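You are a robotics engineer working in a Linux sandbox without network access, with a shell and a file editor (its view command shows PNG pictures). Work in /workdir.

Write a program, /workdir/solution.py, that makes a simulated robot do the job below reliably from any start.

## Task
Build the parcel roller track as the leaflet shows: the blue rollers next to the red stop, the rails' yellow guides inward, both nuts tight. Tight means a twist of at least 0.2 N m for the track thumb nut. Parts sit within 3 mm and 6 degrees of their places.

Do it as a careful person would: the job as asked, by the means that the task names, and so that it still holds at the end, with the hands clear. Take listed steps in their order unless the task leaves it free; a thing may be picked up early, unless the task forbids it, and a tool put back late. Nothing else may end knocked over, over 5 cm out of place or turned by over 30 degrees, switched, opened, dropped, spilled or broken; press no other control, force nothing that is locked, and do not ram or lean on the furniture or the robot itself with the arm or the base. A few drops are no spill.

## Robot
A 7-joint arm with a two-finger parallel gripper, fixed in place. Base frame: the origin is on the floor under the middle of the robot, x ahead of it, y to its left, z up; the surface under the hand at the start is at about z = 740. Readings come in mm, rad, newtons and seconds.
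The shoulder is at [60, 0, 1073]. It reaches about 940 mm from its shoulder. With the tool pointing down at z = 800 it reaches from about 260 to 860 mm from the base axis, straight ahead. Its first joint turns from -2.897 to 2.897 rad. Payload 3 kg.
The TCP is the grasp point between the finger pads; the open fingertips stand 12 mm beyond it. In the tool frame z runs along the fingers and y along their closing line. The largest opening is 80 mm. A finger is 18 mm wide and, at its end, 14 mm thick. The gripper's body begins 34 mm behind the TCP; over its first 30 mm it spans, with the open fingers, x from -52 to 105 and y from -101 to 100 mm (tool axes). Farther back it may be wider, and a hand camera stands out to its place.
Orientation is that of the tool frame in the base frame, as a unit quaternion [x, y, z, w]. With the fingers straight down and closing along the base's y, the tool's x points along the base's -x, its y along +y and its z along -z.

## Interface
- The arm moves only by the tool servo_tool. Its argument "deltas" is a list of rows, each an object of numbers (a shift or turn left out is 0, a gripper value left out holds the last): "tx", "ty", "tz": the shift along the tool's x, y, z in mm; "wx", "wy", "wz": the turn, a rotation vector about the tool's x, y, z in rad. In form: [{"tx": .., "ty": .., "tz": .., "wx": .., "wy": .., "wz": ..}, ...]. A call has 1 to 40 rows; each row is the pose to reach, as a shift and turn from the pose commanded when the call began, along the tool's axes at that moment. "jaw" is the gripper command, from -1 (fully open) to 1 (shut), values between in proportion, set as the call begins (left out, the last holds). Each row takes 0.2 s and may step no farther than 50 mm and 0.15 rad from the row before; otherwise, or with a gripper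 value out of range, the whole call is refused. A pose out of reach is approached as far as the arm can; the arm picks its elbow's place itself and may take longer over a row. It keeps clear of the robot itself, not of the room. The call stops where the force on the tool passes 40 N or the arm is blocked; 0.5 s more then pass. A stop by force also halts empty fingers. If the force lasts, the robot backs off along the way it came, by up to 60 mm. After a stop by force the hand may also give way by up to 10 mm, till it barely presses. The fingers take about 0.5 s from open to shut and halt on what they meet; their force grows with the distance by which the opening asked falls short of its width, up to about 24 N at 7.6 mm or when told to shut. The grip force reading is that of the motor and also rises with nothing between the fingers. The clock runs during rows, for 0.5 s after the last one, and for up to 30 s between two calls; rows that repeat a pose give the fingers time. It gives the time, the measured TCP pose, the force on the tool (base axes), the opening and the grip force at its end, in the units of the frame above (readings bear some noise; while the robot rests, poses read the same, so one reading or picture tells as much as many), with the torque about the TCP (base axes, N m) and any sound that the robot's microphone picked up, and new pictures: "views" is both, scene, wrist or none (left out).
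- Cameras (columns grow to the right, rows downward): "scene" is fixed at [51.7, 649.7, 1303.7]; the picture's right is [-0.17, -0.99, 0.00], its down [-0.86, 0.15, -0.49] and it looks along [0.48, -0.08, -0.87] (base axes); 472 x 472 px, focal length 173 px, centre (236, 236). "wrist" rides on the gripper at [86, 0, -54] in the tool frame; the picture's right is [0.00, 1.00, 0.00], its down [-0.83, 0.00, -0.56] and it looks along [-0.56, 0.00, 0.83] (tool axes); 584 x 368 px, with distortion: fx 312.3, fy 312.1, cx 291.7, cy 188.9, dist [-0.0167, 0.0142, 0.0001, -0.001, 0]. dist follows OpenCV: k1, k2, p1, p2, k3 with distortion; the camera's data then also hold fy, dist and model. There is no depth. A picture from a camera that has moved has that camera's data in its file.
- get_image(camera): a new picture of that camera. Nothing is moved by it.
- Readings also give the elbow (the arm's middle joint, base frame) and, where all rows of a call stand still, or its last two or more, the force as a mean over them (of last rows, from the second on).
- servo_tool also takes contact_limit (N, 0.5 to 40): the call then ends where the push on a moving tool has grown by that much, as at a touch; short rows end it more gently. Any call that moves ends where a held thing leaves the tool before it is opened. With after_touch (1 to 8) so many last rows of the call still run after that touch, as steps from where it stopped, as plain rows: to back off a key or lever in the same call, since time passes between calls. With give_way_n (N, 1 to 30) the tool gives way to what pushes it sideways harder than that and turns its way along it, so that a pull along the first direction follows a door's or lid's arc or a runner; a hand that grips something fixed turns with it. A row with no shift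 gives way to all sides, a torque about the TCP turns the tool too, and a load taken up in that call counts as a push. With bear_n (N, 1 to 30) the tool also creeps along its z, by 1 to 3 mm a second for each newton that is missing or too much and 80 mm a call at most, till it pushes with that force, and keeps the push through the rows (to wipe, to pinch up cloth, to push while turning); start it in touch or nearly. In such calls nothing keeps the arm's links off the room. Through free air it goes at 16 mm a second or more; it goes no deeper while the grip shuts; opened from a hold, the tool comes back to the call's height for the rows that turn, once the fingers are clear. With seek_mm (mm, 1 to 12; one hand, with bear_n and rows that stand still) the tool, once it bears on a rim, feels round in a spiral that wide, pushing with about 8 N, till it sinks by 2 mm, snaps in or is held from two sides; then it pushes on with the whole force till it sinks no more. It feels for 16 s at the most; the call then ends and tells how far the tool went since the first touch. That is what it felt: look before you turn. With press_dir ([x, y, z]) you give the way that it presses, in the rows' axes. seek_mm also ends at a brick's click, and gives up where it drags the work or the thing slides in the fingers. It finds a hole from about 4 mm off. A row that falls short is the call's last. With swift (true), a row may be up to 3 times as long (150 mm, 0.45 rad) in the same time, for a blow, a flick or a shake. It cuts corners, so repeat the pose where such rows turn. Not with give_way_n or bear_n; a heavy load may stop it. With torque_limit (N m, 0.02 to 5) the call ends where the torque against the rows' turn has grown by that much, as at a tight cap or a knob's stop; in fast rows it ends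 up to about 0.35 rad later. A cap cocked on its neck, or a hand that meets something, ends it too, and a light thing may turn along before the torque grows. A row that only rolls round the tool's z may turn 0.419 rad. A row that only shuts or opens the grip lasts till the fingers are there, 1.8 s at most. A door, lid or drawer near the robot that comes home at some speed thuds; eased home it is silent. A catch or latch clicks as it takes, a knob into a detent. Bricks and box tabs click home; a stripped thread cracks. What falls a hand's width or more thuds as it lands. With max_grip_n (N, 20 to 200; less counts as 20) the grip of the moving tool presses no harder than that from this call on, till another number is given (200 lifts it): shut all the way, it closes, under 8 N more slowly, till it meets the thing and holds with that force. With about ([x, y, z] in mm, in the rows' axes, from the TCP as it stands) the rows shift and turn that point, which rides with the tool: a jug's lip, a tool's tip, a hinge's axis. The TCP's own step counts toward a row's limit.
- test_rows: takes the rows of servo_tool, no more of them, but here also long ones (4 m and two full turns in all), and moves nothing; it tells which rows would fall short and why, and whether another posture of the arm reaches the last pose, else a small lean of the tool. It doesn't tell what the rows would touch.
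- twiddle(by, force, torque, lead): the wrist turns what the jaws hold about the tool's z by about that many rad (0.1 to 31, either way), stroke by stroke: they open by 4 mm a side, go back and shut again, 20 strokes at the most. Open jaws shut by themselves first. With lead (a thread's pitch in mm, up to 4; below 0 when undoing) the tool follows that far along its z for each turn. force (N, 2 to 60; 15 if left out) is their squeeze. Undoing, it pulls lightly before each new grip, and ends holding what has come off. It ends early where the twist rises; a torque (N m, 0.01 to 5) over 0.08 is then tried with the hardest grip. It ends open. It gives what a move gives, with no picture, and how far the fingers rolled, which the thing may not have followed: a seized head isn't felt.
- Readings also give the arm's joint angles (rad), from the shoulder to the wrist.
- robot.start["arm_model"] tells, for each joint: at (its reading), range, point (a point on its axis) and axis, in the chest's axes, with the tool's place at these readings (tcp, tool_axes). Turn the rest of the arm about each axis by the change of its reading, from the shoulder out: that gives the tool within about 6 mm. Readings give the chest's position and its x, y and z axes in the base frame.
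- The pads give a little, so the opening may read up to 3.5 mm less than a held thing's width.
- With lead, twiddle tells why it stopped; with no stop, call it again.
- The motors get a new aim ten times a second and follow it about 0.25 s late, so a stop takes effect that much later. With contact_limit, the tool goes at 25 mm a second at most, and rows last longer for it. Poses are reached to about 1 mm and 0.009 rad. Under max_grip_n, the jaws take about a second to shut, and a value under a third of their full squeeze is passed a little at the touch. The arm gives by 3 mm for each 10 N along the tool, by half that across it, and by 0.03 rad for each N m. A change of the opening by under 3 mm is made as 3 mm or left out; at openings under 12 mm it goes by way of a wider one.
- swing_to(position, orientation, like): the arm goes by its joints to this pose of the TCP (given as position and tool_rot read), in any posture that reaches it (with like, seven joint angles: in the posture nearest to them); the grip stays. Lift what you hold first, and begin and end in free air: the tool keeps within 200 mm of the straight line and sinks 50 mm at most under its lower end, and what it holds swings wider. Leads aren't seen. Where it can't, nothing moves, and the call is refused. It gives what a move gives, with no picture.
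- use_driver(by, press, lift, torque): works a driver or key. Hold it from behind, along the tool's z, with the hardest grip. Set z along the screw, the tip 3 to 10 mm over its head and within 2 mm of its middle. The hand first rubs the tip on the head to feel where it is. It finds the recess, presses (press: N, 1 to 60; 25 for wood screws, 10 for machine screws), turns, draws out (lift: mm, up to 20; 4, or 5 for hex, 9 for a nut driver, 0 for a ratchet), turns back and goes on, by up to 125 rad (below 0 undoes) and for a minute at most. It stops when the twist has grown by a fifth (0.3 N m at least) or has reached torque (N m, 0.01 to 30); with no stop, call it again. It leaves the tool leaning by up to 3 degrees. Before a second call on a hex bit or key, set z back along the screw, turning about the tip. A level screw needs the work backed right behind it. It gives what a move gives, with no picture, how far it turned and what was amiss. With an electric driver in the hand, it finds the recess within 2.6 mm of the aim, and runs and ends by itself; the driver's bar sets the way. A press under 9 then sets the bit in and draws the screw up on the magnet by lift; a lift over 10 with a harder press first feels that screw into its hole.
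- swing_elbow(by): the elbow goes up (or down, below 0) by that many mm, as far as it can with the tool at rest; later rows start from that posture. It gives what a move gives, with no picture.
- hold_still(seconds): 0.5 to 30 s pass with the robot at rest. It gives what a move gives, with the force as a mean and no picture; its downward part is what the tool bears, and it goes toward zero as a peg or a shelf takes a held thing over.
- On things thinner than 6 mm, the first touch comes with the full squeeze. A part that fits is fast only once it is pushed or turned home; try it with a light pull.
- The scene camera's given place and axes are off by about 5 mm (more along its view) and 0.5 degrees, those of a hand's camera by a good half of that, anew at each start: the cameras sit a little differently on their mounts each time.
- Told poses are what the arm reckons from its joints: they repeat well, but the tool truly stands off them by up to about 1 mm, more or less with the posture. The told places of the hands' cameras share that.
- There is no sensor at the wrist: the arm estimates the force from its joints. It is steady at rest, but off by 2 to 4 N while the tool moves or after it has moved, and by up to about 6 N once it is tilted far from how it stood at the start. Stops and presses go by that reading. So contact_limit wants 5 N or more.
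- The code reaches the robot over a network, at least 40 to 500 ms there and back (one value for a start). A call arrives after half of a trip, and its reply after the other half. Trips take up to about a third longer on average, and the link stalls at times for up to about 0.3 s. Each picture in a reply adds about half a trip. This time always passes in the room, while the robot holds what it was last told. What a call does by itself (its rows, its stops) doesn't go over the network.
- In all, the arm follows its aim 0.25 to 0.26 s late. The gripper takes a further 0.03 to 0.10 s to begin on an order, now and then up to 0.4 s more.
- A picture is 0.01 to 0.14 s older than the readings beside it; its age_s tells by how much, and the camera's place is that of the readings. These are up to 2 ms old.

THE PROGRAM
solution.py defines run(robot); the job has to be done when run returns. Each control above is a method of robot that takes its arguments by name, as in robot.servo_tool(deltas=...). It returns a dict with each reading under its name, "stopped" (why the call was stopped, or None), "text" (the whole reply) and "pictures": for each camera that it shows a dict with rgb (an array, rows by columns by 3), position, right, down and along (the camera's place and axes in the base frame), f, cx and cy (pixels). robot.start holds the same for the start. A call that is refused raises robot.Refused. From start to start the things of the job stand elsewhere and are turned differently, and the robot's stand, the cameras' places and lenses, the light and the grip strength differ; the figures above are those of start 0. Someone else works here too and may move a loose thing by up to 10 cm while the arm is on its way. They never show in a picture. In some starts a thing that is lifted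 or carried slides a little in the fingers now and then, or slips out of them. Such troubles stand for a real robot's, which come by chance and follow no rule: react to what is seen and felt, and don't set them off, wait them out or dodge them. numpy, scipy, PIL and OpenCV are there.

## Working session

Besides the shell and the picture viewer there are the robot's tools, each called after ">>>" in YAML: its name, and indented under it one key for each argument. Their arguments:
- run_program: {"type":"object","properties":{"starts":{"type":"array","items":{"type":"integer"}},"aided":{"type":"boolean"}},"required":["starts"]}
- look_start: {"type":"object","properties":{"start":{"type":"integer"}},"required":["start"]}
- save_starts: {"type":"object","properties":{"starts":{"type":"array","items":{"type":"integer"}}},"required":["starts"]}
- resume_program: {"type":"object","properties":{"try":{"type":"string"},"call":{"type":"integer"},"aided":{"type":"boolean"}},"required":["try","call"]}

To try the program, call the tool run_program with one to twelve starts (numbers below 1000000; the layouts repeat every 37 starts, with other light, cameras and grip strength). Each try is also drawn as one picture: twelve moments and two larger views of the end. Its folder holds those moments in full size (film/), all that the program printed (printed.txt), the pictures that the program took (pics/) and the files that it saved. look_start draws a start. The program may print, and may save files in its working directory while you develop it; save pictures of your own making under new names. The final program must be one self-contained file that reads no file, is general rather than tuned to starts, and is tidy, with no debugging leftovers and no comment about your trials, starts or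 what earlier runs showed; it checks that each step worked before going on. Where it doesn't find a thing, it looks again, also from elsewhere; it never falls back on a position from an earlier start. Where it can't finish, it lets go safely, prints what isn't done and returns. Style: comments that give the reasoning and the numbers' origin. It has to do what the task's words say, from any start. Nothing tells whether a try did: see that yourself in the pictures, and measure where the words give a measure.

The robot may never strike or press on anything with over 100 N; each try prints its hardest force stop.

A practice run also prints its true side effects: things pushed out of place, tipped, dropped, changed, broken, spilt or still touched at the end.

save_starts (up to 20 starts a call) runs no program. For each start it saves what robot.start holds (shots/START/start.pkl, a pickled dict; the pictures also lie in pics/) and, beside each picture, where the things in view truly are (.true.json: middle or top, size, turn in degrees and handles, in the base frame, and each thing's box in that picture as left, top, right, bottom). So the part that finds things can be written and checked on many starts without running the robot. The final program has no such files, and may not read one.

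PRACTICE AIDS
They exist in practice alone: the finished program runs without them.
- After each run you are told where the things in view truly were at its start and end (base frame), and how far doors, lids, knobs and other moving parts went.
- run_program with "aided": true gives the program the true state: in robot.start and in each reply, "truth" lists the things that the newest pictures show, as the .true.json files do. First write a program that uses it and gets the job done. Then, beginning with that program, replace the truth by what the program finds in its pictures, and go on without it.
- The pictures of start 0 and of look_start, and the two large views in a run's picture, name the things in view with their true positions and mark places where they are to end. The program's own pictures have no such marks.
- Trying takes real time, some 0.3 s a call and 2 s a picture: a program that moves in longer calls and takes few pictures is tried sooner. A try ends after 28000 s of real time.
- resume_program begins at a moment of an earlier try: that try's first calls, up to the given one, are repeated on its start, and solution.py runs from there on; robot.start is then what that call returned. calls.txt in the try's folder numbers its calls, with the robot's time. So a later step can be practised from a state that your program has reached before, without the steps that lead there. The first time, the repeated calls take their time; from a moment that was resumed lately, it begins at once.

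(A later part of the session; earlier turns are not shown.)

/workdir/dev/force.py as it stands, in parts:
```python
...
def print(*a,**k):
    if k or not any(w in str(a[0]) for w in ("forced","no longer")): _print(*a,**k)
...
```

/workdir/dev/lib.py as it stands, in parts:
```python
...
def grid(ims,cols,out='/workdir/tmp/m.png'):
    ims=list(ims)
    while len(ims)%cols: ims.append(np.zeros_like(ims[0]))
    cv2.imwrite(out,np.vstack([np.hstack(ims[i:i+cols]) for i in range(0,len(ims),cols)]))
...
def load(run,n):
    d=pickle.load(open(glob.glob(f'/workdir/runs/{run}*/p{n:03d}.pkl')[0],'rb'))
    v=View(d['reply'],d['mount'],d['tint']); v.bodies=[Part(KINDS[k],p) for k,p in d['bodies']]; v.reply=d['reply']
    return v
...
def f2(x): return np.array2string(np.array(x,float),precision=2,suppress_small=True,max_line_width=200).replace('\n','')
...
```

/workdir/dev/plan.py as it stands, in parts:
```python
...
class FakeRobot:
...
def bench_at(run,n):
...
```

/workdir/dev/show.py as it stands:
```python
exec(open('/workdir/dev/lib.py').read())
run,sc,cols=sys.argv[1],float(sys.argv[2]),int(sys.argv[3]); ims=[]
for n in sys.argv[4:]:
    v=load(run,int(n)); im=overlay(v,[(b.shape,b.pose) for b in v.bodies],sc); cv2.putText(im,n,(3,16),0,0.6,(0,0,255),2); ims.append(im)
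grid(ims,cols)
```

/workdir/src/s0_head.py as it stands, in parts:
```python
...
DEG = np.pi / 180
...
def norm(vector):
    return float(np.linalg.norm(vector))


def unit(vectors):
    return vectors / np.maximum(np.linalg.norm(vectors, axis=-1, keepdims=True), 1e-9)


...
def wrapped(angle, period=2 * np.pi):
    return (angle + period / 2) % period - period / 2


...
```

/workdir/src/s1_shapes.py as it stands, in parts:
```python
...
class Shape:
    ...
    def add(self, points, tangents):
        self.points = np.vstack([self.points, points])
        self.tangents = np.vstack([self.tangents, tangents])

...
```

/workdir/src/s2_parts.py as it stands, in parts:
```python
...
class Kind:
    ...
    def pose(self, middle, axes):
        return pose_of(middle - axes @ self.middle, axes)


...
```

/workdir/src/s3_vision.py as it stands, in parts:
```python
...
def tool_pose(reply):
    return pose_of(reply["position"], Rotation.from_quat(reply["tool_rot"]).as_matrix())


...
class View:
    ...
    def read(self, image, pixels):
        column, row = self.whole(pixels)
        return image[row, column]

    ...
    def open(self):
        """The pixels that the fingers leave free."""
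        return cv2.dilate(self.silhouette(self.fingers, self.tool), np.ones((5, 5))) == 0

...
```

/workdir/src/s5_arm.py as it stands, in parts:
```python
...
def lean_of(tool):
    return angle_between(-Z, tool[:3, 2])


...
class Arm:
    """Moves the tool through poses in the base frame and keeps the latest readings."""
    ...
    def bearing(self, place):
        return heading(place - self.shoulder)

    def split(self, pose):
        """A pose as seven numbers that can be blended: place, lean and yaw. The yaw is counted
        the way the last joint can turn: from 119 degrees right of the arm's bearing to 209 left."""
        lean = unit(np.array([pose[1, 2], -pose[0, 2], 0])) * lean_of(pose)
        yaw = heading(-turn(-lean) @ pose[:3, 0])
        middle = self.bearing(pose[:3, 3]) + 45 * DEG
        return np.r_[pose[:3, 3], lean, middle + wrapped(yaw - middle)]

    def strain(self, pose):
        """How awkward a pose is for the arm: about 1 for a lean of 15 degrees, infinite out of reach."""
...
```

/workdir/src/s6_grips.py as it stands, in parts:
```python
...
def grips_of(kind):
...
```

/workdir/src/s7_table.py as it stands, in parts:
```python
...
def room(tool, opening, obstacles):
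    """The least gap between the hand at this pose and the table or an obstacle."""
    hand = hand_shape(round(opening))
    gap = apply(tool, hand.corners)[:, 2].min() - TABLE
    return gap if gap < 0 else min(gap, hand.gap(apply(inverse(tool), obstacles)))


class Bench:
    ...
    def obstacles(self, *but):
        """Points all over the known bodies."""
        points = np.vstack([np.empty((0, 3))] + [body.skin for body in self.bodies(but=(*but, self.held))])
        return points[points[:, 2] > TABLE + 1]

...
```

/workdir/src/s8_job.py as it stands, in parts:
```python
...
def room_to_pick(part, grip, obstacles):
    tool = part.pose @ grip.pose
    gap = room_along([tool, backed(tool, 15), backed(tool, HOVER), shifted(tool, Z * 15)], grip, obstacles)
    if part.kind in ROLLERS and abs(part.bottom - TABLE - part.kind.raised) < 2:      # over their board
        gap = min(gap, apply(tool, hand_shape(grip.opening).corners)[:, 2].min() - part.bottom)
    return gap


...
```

```bash
cd /workdir && cat > tmp/t2.py <<'EOF'
import json,pickle,glob,numpy as np
for s in range(37):
    st=pickle.load(open(f'/workdir/shots/{s}/start.pkl','rb')); sh=np.add(st['chest position'],st['arm_model']['point'][1])
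    T=[]
    for f in glob.glob(f'/workdir/shots/{s}/pics/*scene.true.json'):
        d=json.load(open(f)); d=d if isinstance(d,list) else d.get('things',d); T+=d
    r=[(t['name'],np.hypot(*(np.array(t['centre'])[:2]-sh[:2]))) for t in T if 'centre' in t]
    print(s,sh.round(),len(T),'rollers',[(n[0],round(v)) for n,v in sorted(r,key=lambda x:x[1]) if n.endswith('roller')][-2:],'nut',[round(v) for n,v in r if 'nut' in n],'frame',[round(v) for n,v in r if 'frame' in n],'blk',max([0]+[round(v) for n,v in r if 'block' in n]))
EOF
python tmp/t2.py
```

```text
0 [  60.    0. 1073.] 16 rollers [('b', 805), ('s', 849)] nut [] frame [640] blk 661
1 [  60.    0. 1073.] 16 rollers [('b', 827), ('s', 864)] nut [] frame [674] blk 647
2 [  60.    0. 1073.] 16 rollers [('b', 771), ('s', 819)] nut [] frame [690] blk 649
3 [  60.    0. 1073.] 16 rollers [('b', 773), ('s', 815)] nut [] frame [669] blk 619
4 [  60.    0. 1073.] 16 rollers [('b', 742), ('s', 790)] nut [] frame [647] blk 593
5 [  60.    0. 1073.] 16 rollers [('b', 741), ('s', 775)] nut [] frame [652] blk 639
6 [  60.    0. 1073.] 16 rollers [('b', 728), ('s', 775)] nut [] frame [673] blk 681
7 [  60.    0. 1073.] 16 rollers [('b', 744), ('s', 780)] nut [] frame [643] blk 662
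8 [  60.    0. 1073.] 16 rollers [('b', 722), ('s', 749)] nut [] frame [656] blk 657
9 [  60.   -0. 1073.] 16 rollers [('b', 753), ('s', 794)] nut [] frame [641] blk 643
10 [  60.    0. 1073.] 16 rollers [('b', 800), ('s', 835)] nut [] frame [679] blk 596
11 [  60.    0. 1073.] 16 rollers [('b', 823), ('s', 873)] nut [] frame [671] blk 640
12 [  60.    0. 1073.] 16 rollers [('b', 785), ('s', 823)] nut [] frame [664] blk 648
13 [  60.    0. 1073.] 16 rollers [('b', 771), ('s', 814)] nut [] frame [690] blk 641
14 [  60.    0. 1073.] 16 rollers [('b', 769), ('s', 815)] nut [] frame [650] blk 665
15 [  60.   -0. 1073.] 16 rollers [('b', 790), ('s', 840)] nut [] frame [675] blk 643
16 [  60.    0. 1073.] 16 rollers [('b', 812), ('s', 858)] nut [] frame [642] blk 605
17 [  60.    0. 1073.] 16 rollers [('b', 814), ('s', 863)] nut [] frame [645] blk 594
18 [  60.    0. 1073.] 16 rollers [('b', 730), ('s', 765)] nut [696, 763] frame [680] blk 513
19 [  60.    0. 1073.] 16 rollers [('b', 757), ('s', 804)] nut [] frame [676] blk 601
20 [  60.    0. 1073.] 16 rollers [('b', 777), ('s', 823)] nut [] frame [671] blk 640
21 [  60.    0. 1073.] 16 rollers [('b', 822), ('s', 866)] nut [] frame [642] blk 587
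22 [  60.   -0. 1073.] 16 rollers [('b', 798), ('s', 850)] nut [] frame [697] blk 644
23 [  60.    0. 1073.] 16 rollers [('b', 791), ('s', 841)] nut [] frame [677] blk 673
24 [  60.    0. 1073.] 16 rollers [('b', 787), ('s', 836)] nut [] frame [644] blk 701
25 [  60.    0. 1073.] 16 rollers [('b', 791), ('s', 832)] nut [] frame [686] blk 661
26 [  60.    0. 1073.] 16 rollers [('b', 791), ('s', 818)] nut [] frame [637] blk 635
27 [  60.    0. 1073.] 16 rollers [('b', 783), ('s', 832)] nut [] frame [678] blk 612
28 [  60.    0. 1073.] 16 rollers [('b', 805), ('s', 850)] nut [675] frame [691] blk 655
29 [  60.   -0. 1073.] 16 rollers [('b', 717), ('s', 753)] nut [] frame [659] blk 617
30 [  60.    0. 1073.] 16 rollers [('b', 793), ('s', 831)] nut [] frame [664] blk 630
31 [  60.   -0. 1073.] 16 rollers [('b', 768), ('s', 795)] nut [] frame [675] blk 597
32 [  60.    0. 1073.] 16 rollers [('b', 804), ('s', 848)] nut [] frame [653] blk 641
33 [  60.   -0. 1073.] 16 rollers [('b', 765), ('s', 806)] nut [] frame [655] blk 599
34 [  60.    0. 1073.] 16 rollers [('b', 738), ('s', 789)] nut [] frame [694] blk 599
35 [  60.   -0. 1073.] 16 rollers [('b', 732), ('s', 781)] nut [] frame [663] blk 606
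36 [  60.    0. 1073.] 16 rollers [('b', 777), ('s', 828)] nut [] frame [687] blk 638
```

```bash
cd /workdir && cat > tmp/t3.py <<'EOF'
exec(open('/workdir/dev/plan.py').read())
b=bench_at('024_start17',109); arm=b.arm; p=[x for x in b.loose if x.kind is STEEL][0]; ob=b.obstacles(p)
print(f2(p.pose))
def stretch(pose):
    o=pose[:3,3]-207*pose[:3,2]-arm.shoulder; return norm(o-88*unit(o-(o@pose[:3,2])*pose[:3,2]))
R=[]
for g in grips_of(STEEL):
    t=p.pose@g.pose
    if stretch(t)<720 and lean_of(t)<50*DEG: R.append((stretch(t),lean_of(t)/DEG,np.arcsin(t[2,1])/DEG,g.pose[2,3],g.cost,arm.strain(t),room(t,g.opening,ob),room_to_pick(p,g,ob),(arm.split(t)[6]-arm.bearing(p.middle))/DEG))
R=np.array(R); print(len(R)); np.set_printoptions(precision=1,suppress=True,linewidth=200)
R=R[R[:,7]>0]; print(R[np.argsort(R[:,1])][:25])
EOF
python tmp/t3.py; grep -h "test_rows\|plan cost [1-9][0-9]" runs/023_start1/log.txt runs/024_start16/log.txt | grep -A1 "width 26" | cut -c1-220
```

```text
[[  0.65  -0.     0.76 232.77] [  0.76   0.    -0.65 846.81] [  0.     1.     0.   759.1 ] [  0.     0.     0.     1.  ]]
133
[[ 717.3   22.3   10.    30.7    4.5    inf    3.4    1.  -116.9]
 [ 717.3   22.3  -10.    30.7    4.5    inf    3.4    1.    63.1]]
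  plan cost 10.41 [-263.21 24.39 19.27] -> [-100.00 0.00 37.00] width 26 leans (21 21) yaws (45 -39) room 3.53 6.33 29
   test_rows every row is in reach
--
  plan cost 16.47 [-282.75 163.65 17.99] -> [-100.00 -0.00 37.00] width 26 leans (30 30) yaws (58 -9) room 1.69 5.98 579
   test_rows every row is in reach
```

```bash
cd /workdir && sed -i 's/R=R\[R\[:,7\]>0\]; print(R\[np.argsort(R\[:,1\])\]\[:25\])/R=R[(R[:,7]>-2.5)|(np.abs(R[:,2])<6)]; print(R[np.argsort(R[:,1])][:45])/' tmp/t3.py && python tmp/t3.py; python dev/show.py 024_start17 2 2 100 101 2>&1 | tail -1; grep -n "steel roller at" -A3 runs/024_start17/log.txt | grep -o "^[0-9]*.\(\[p[0-9]*\]\)*.\{30\}" | head
```

```text
[[  0.65  -0.     0.76 232.77] [  0.76   0.    -0.65 846.81] [  0.     1.     0.   759.1 ] [  0.     0.     0.     1.  ]]
133
[[ 714.7   18.    15.    29.4    4.5    4.9    1.6   -0.2 -117.3]
 [ 714.7   18.   -15.    29.4    4.5    3.6    1.6   -0.2   62.7]
 [ 715.6   18.   -15.    29.     3.5    inf    0.4   -2.1   62.7]
 [ 715.6   18.    15.    29.     3.5    inf    0.4   -2.1 -117.3]
 [ 715.6   20.   -20.    28.     4.5    inf   -0.3   -1.2   61.3]
 [ 715.6   20.    20.    28.     4.5    inf   -0.3   -1.2 -118.7]
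 [ 717.3   22.3  -10.    30.7    4.5    inf    3.4    1.    63.1]
 [ 717.3   22.3   10.    30.7    4.5    inf    3.4    1.  -116.9]
 [ 718.2   22.3   10.    30.1    3.5    inf    2.4   -0.9 -116.9]
 [ 718.2   22.3  -10.    30.1    3.5    inf    2.4   -0.9   63.1]
 [ 718.1   24.8   15.     2.7    1.     inf    0.4   -1.5 -116. ]
 [ 718.1   24.8  -15.     2.7    1.     inf    0.4   -1.5   64. ]
 [ 712.9   24.8  -15.    14.7    2.5    4.3    0.4   -1.5   64. ]
 [ 712.9   24.8   15.    14.7    2.5    5.5    0.4   -1.5 -116. ]
 [ 706.2   24.8   15.    30.7    4.5    4.1    0.4   -1.5 -116. ]
 [ 706.2   24.8  -15.    30.7    4.5    3.1    0.4   -1.5   64. ]
 [ 712.4   31.5  -10.    31.     3.5    5.9    1.3   -1.8   64. ]
 [ 718.6   31.5   10.    15.     1.5    inf    1.3   -1.8 -116. ]
 [ 717.6   31.5   10.    16.     2.5    inf    2.2   -0.1 -116. ]
 [ 718.6   31.5  -10.    15.     1.5    inf    1.3   -1.8   64. ]
 [ 711.4   31.5  -10.    32.     4.5    5.6    2.2   -0.1   64. ]
 [ 711.4   31.5   10.    32.     4.5    6.6    2.2   -0.1 -116. ]
 [ 717.6   31.5  -10.    16.     2.5    inf    2.2   -0.1   64. ]
 [ 712.4   31.5   10.    31.     3.5    6.9    1.3   -1.8 -116. ]
 [ 718.9   40.3   -5.    33.1    4.5    inf  -13.3  -19.4   63.2]
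 [ 719.8   40.3    5.    31.9    3.5    inf   -8.5   -8.5 -116.8]
 [ 719.8   40.3   -5.    31.9    3.5    inf  -14.8  -20.9   63.2]
 [ 718.9   40.3    5.    33.1    4.5    inf   -9.1   -9.1 -116.8]
 [ 714.9   41.    10.    17.1    2.5   10.7    0.3   -1.  -115. ]
 [ 719.4   41.    10.     5.1    1.     inf   -1.5   -1.5 -115. ]]
229:steel roller at 0 881.80 223
230-  plan cost 0.95 [-264.61 -23.
231-[p102]  hover [-0.30 -0.17 0.00] 1.8
232-  shut None 25.20 [-0.47 -0.04
239:steel roller at -50 909.90 226
240-  plan cost 1.18 [-261.63 32.0
241-[p106]  hover [-0.38 -0.08 0.00] 1.7
242-  shut None 25.20 [0.17 0.21 0
248:steel roller at -100 941.60 23
```

View /workdir/tmp/m.png

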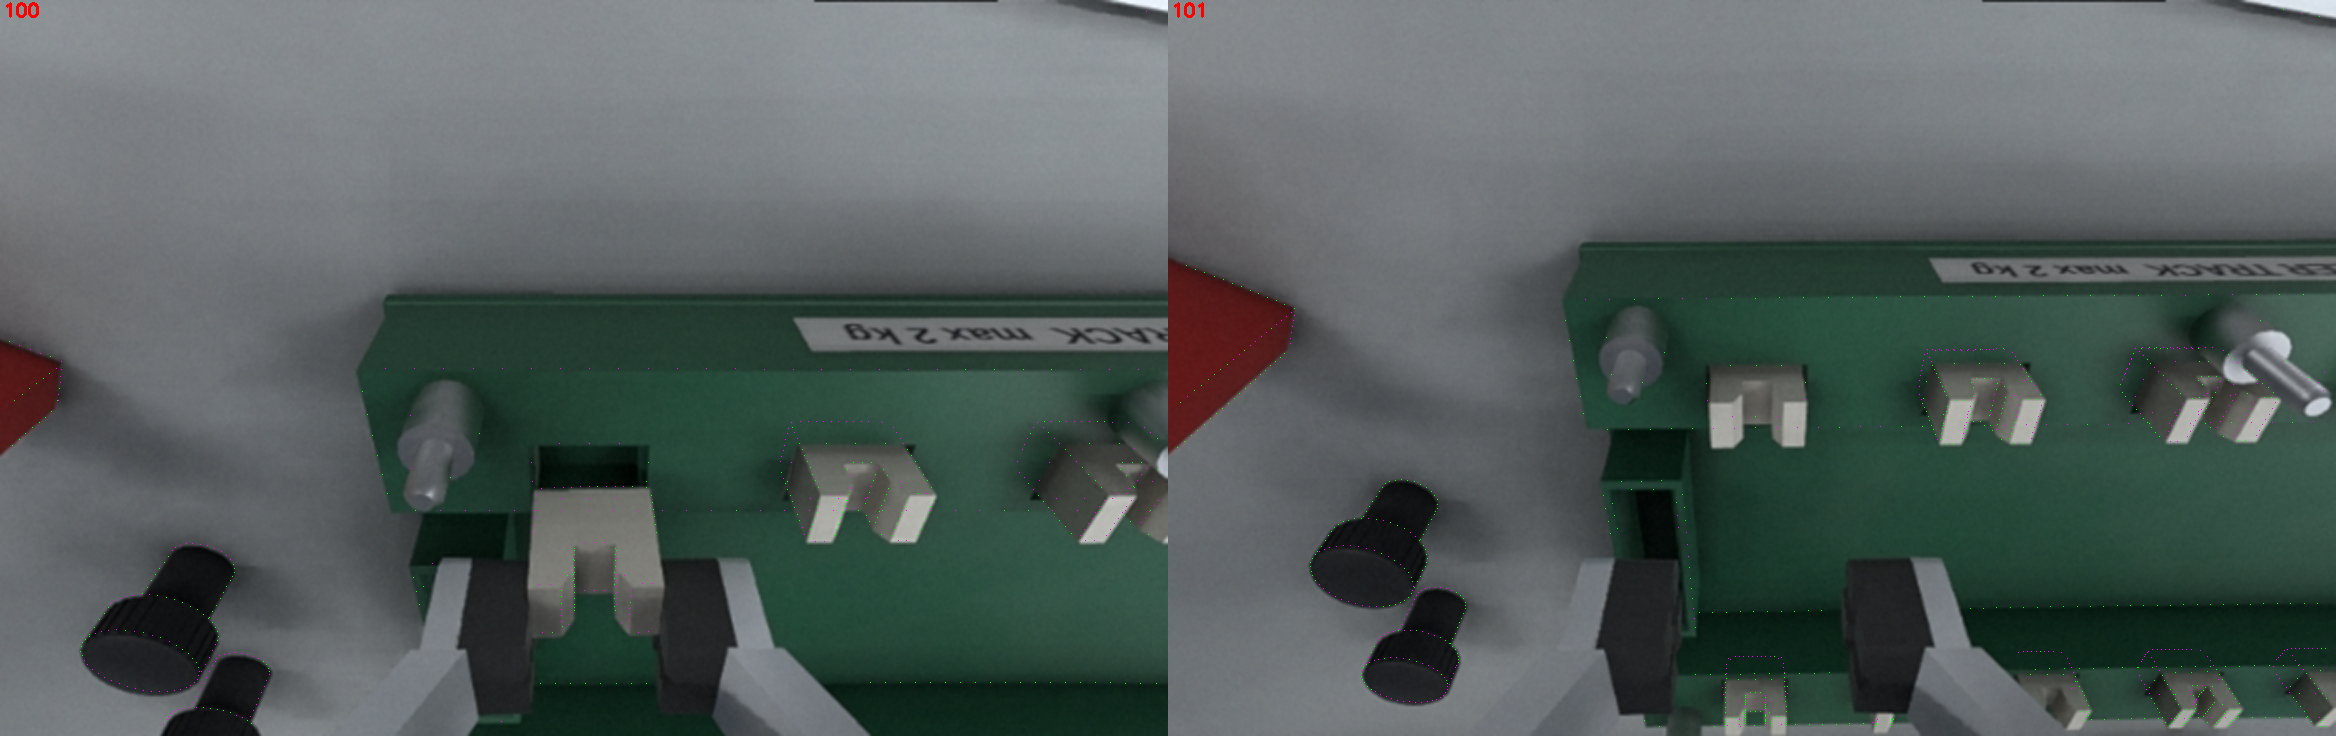

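```bash
cd /workdir && cat dev/show.py; grep -n "plan cost 16.47" -A4 runs/024_start16/log.txt | cut -c1-150; cat > tmp/t4.py <<'EOF'
exec(open('/workdir/dev/lib.py').read())
ims=[cv2.resize(load(r,n).rgb[:,:,::-1].astype('u1'),None,fx=1.4,fy=1.4,interpolation=cv2.INTER_CUBIC) for r,n in (('024_start17',106),('024_start16',193),('024_start16',200),('024_start16',205))]
grid(ims,2)
EOF
python tmp/t4.py
```

```text
exec(open('/workdir/dev/lib.py').read())
run,sc,cols=sys.argv[1],float(sys.argv[2]),int(sys.argv[3]); ims=[]
for n in sys.argv[4:]:
    v=load(run,int(n)); im=overlay(v,[(b.shape,b.pose) for b in v.bodies],sc); cv2.putText(im,n,(3,16),0,0.6,(0,0,255),2); ims.append(im)
grid(ims,cols)
368:  plan cost 16.47 [-282.75 163.65 17.99] -> [-100.00 -0.00 37.00] width 26 leans (30 30) yaws (58 -9) room 1.69 5.98 579
369-   test_rows every row is in reach
370-[p193]  hover [-1.22 -1.00 0.00] 1.50 ()
371-  shut None 25.40 [0.03 0.00 -0.48]
372-  FORCED steel roller
```

View /workdir/tmp/m.png

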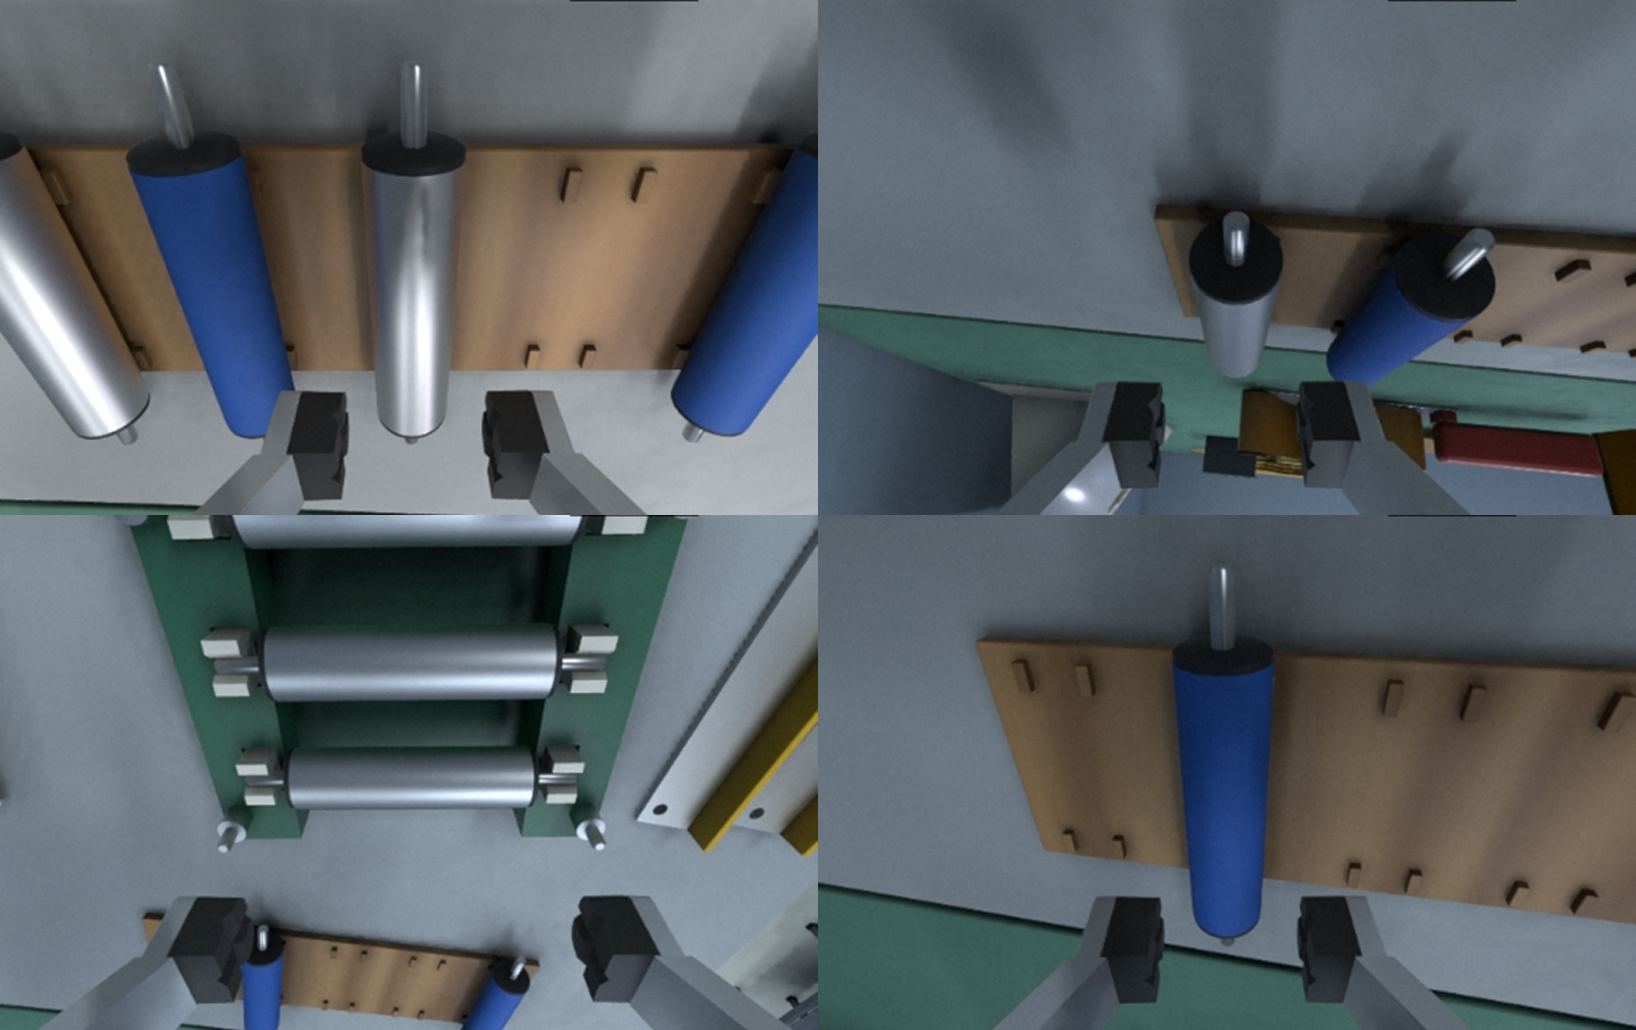

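```bash
cd /workdir && cat > tmp/t5.py <<'EOF'
exec(open('/workdir/dev/plan.py').read())
arm=Arm(FakeRobot()); R=[]
for f in glob.glob('/workdir/runs/02[34]*/p*.pkl'):
    r=pickle.load(open(f,'rb'))['reply']; pose=tool_pose(r)
    if lean_of(pose)<25*DEG: continue
    q=np.array(r['joint angles']); along=pose[:3,2]
    outward=pose[:3,3]-207*along-arm.shoulder; aside=unit(outward-(outward@along)*along); wrist=outward-88*aside; st=norm(wrist)
    bend=np.arctan2(wrist@aside,wrist@along)-np.arccos((393**2+st**2-327**2)/(2*393*st))-0.21
    sw=np.arcsin(np.cross(aside,along)[2]/np.sqrt(1-unit(outward)[2]**2))
    ye=np.arctan2(np.cross(aside,-pose[:3,0])@-along,aside@-pose[:3,0])
    yaw=arm.split(pose)[6]-arm.bearing(pose[:3,3])
    R.append((lean_of(pose)/DEG,st,bend/DEG,q[5]/DEG,sw/DEG,q[4]/DEG,q[2]/DEG,yaw/DEG,(wrapped(ye-45*DEG)+45*DEG)/DEG,q[6]/DEG))
R=np.array(R); np.set_printoptions(precision=0,suppress=True,linewidth=200); print(len(R)); print('lean stretch bend q6 swivel q5 q3 yaw yeff q7')
R=R[np.argsort(R[:,4])]; print(R[::max(1,len(R)//45)])
print(np.array(FakeRobot.start['arm_model']['range']))
EOF
python tmp/t5.py
```

```text
73
lean stretch bend q6 swivel q5 q3 yaw yeff q7
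[[  51.  387.   32.   42.  -47.  -44.  -39.   91.   62.  -32.]
 [  51.  409.   36.   65.  -46.  -66.   18.   88.   62.  -19.]
 [  50.  404.   35.   56.  -45.  -58.   -5.   88.   63.  -24.]
 [  50.  485.   54.   57.  -40.  -22.  -35.   69.   53.  -37.]
 [  30.  291.  -37.   14.  -11.  149.  -47.  -11.  -21. -109.]
 [  30.  322.  -33.  -33.  -10.    2.  -16.  -10.  -19.   16.]
 [  30.  321.  -33.   26.  -10. -132.   48.  -10.  -18.  117.]
 [  30.  321.  -33.  -33.   -9.   -1.  -19.  -10.  -18.   19.]
 [  30.  321.  -32.  -32.   -9.    2.  -16.  -10.  -18.   16.]
 [  29.  324.  -33.  -33.   -9.   -0.  -18.  -10.  -18.   19.]
 [  30.  321.  -33.  -33.   -9.    3.  -13.  -10.  -18.   14.]
 [  30.  321.  -32.  -32.   -9.    8.   -8.  -10.  -18.    9.]
 [  30.  352.  -30.  -33.   -9.   30.   16.  -10.  -18.  -17.]
 [  30.  322.  -33.  -33.   -9.   -1.  -18.  -10.  -18.   19.]
 [  30.  322.  -33.  -33.   -9.    0.  -17.  -10.  -18.   17.]
 [  30.  336.  -30.    7.   -9.  151.  -33.   -9.  -17. -122.]
 [  30.  321.  -34.   23.   -9.  134.  -56.  -10.  -17.  -86.]
 [  30.  313.  -34.    9.   -8.  157.  -34.   -8.  -15. -131.]
 [  30.  320.  -33.   11.   -8.  149.  -39.   -9.  -15. -118.]
 [  30.  313.  -35.   13.   -8.  149.  -42.   -8.  -15. -117.]
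 [  30.  362.  -29.  -31.   -8.  -28.  -38.   -8.  -15.   47.]
 [  30.  380.  -25.    4.   -7.  143.  -26.   -8.  -14. -117.]
 [  29.  335.  -30.  -31.   -7.    5.   -8.   -7.  -13.    8.]
 [  30.  366.  -28.   14.   -3.  132.  -40.   -4.   -7. -103.]
 [  25.  320.   18.   19.    4.   19.   14.    7.    8.  -22.]
 [  25.  274.   19.   20.    4.  -17.  -23.    8.    9.    3.]
 [  25.  308.   18.   19.    4.   16.    7.    7.    8.  -19.]
 [  25.  280.   19.   23.    4.   34.   25.    7.    9.  -33.]
 [  25.  305.   18.   25.    4.   43.   39.    8.    9.  -39.]
 [  25.  275.   19.   22.    4.   27.   17.    8.    9.  -28.]
 [  25.  297.   19.   23.    4.   37.   31.    7.    8.  -35.]
 [  25.  278.   19.   19.    4.  -14.  -21.    8.    9.    1.]
 [  30.  285.  -38.   16.    9.  148.  -24.   10.   18. -146.]
 [  30.  287.  -40.   14.   10.  157.   -8.    9.   18. -161.]
 [  51.  718.  119.  125.   14.   44.  143.  -16.  -16.    6.]
 [  31.  320.  -33.   11.   14. -145.   45.   15.   27.  101.]
 [  30.  339.  -28.   17.   15.  129.  -23.   18.   30. -133.]
 [  30.  344.  -27.   39.   15.  124.  122.   17.   29. -108.]
 [  30.  325.  -27.  -29.   20.  -29.   10.   24.   42.  -11.]
 [  30.  691.   39.   45.   27.   42.   -5.   62.   74.  -91.]
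 [  51.  510.   70.   80.   28.   35.  -18.  -41.  -33.    7.]
 [  30.  423.   22.   48.   30.   69.  -27.   87.  104. -149.]
 [  50.  450.   48.   48.   41.    4.   52.  -76.  -57.   54.]
 [  51.  451.   48.   48.   42.    5.   51.  -75.  -56.   52.]
 [  51.  445.   47.   47.   42.   10.   50.  -76.  -56.   49.]
 [  51.  422.   44.   45.   42.    6.   53.  -78.  -56.   52.]
 [  51.  445.   47.   47.   42.    5.   52.  -77.  -57.   54.]
 [  51.  442.   46.   46.   42.    6.   52.  -78.  -57.   53.]
 [  51.  446.   46.   47.   42.    7.   51.  -77.  -57.   51.]
 [  51.  445.   47.   47.   43.    8.   51.  -77.  -57.   52.]
 [  51.  439.   45.   45.   43.    8.   52.  -79.  -58.   53.]
 [  51.  435.   44.   77.   43.   66.  -34.  -79.  -57.   14.]
 [  51.  440.   45.   45.   43.    7.   52.  -79.  -58.   53.]
 [  51.  436.   43.   43.   43.   -9.   56.  -80.  -57.   64.]
 [  51.  434.   42.   42.   43.   -9.   56.  -81.  -58.   64.]
 [  51.  433.   42.   42.   44.  -10.   57.  -80.  -57.   64.]
 [  52.  434.   42.   43.   44.  -10.   57.  -80.  -56.   63.]
 [  51.  429.   41.   41.   44.  -12.   57.  -83.  -59.   67.]
 [  51.  518.   51.   79.   44.   64.  -27.  -79.  -61.   23.]
 [  52.  436.   42.   43.   44.   -9.   56.  -81.  -57.   64.]
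 [  50.  434.   40.   57.   45.   52.    9.  -86.  -63.   28.]
 [  51.  403.   36.   66.   45.   65.  -20.  -86.  -60.   17.]
 [  53.  432.   42.   42.   45.  -10.   57.  -83.  -59.   66.]
 [  52.  409.   38.   59.   46.   57.    3.  -86.  -61.   22.]
 [  50.  450.   38.   77.   46.   74.  -38.  -87.  -64.   20.]
 [  51.  494.   45.   80.   46.   71.  -33.  -85.  -64.   23.]
 [  51.  436.   39.   55.   46.   51.   16.  -87.  -63.   29.]
 [  54.  431.   41.   42.   46.   -6.   56.  -84.  -59.   64.]
 [  51.  465.   38.   41.   47.  -21.   61.  -88.  -65.   79.]
 [  51.  449.   36.   68.   47.   69.  -20.  -89.  -65.   22.]
 [  51.  407.   30.   66.   48.   74.  -23.  -94.  -66.   19.]
 [  50.  508.   26.   43.   51.   60.   22. -108.  -83.   46.]
 [  51.  381.   -8.   26.   56.   98.   38. -130.  -88.   19.]]
[[-3.  3.]
 [-2.  2.]
 [-3.  3.]
 [ 0.  3.]
 [-3.  3.]
 [-1.  3.]
 [-4.  2.]]
```

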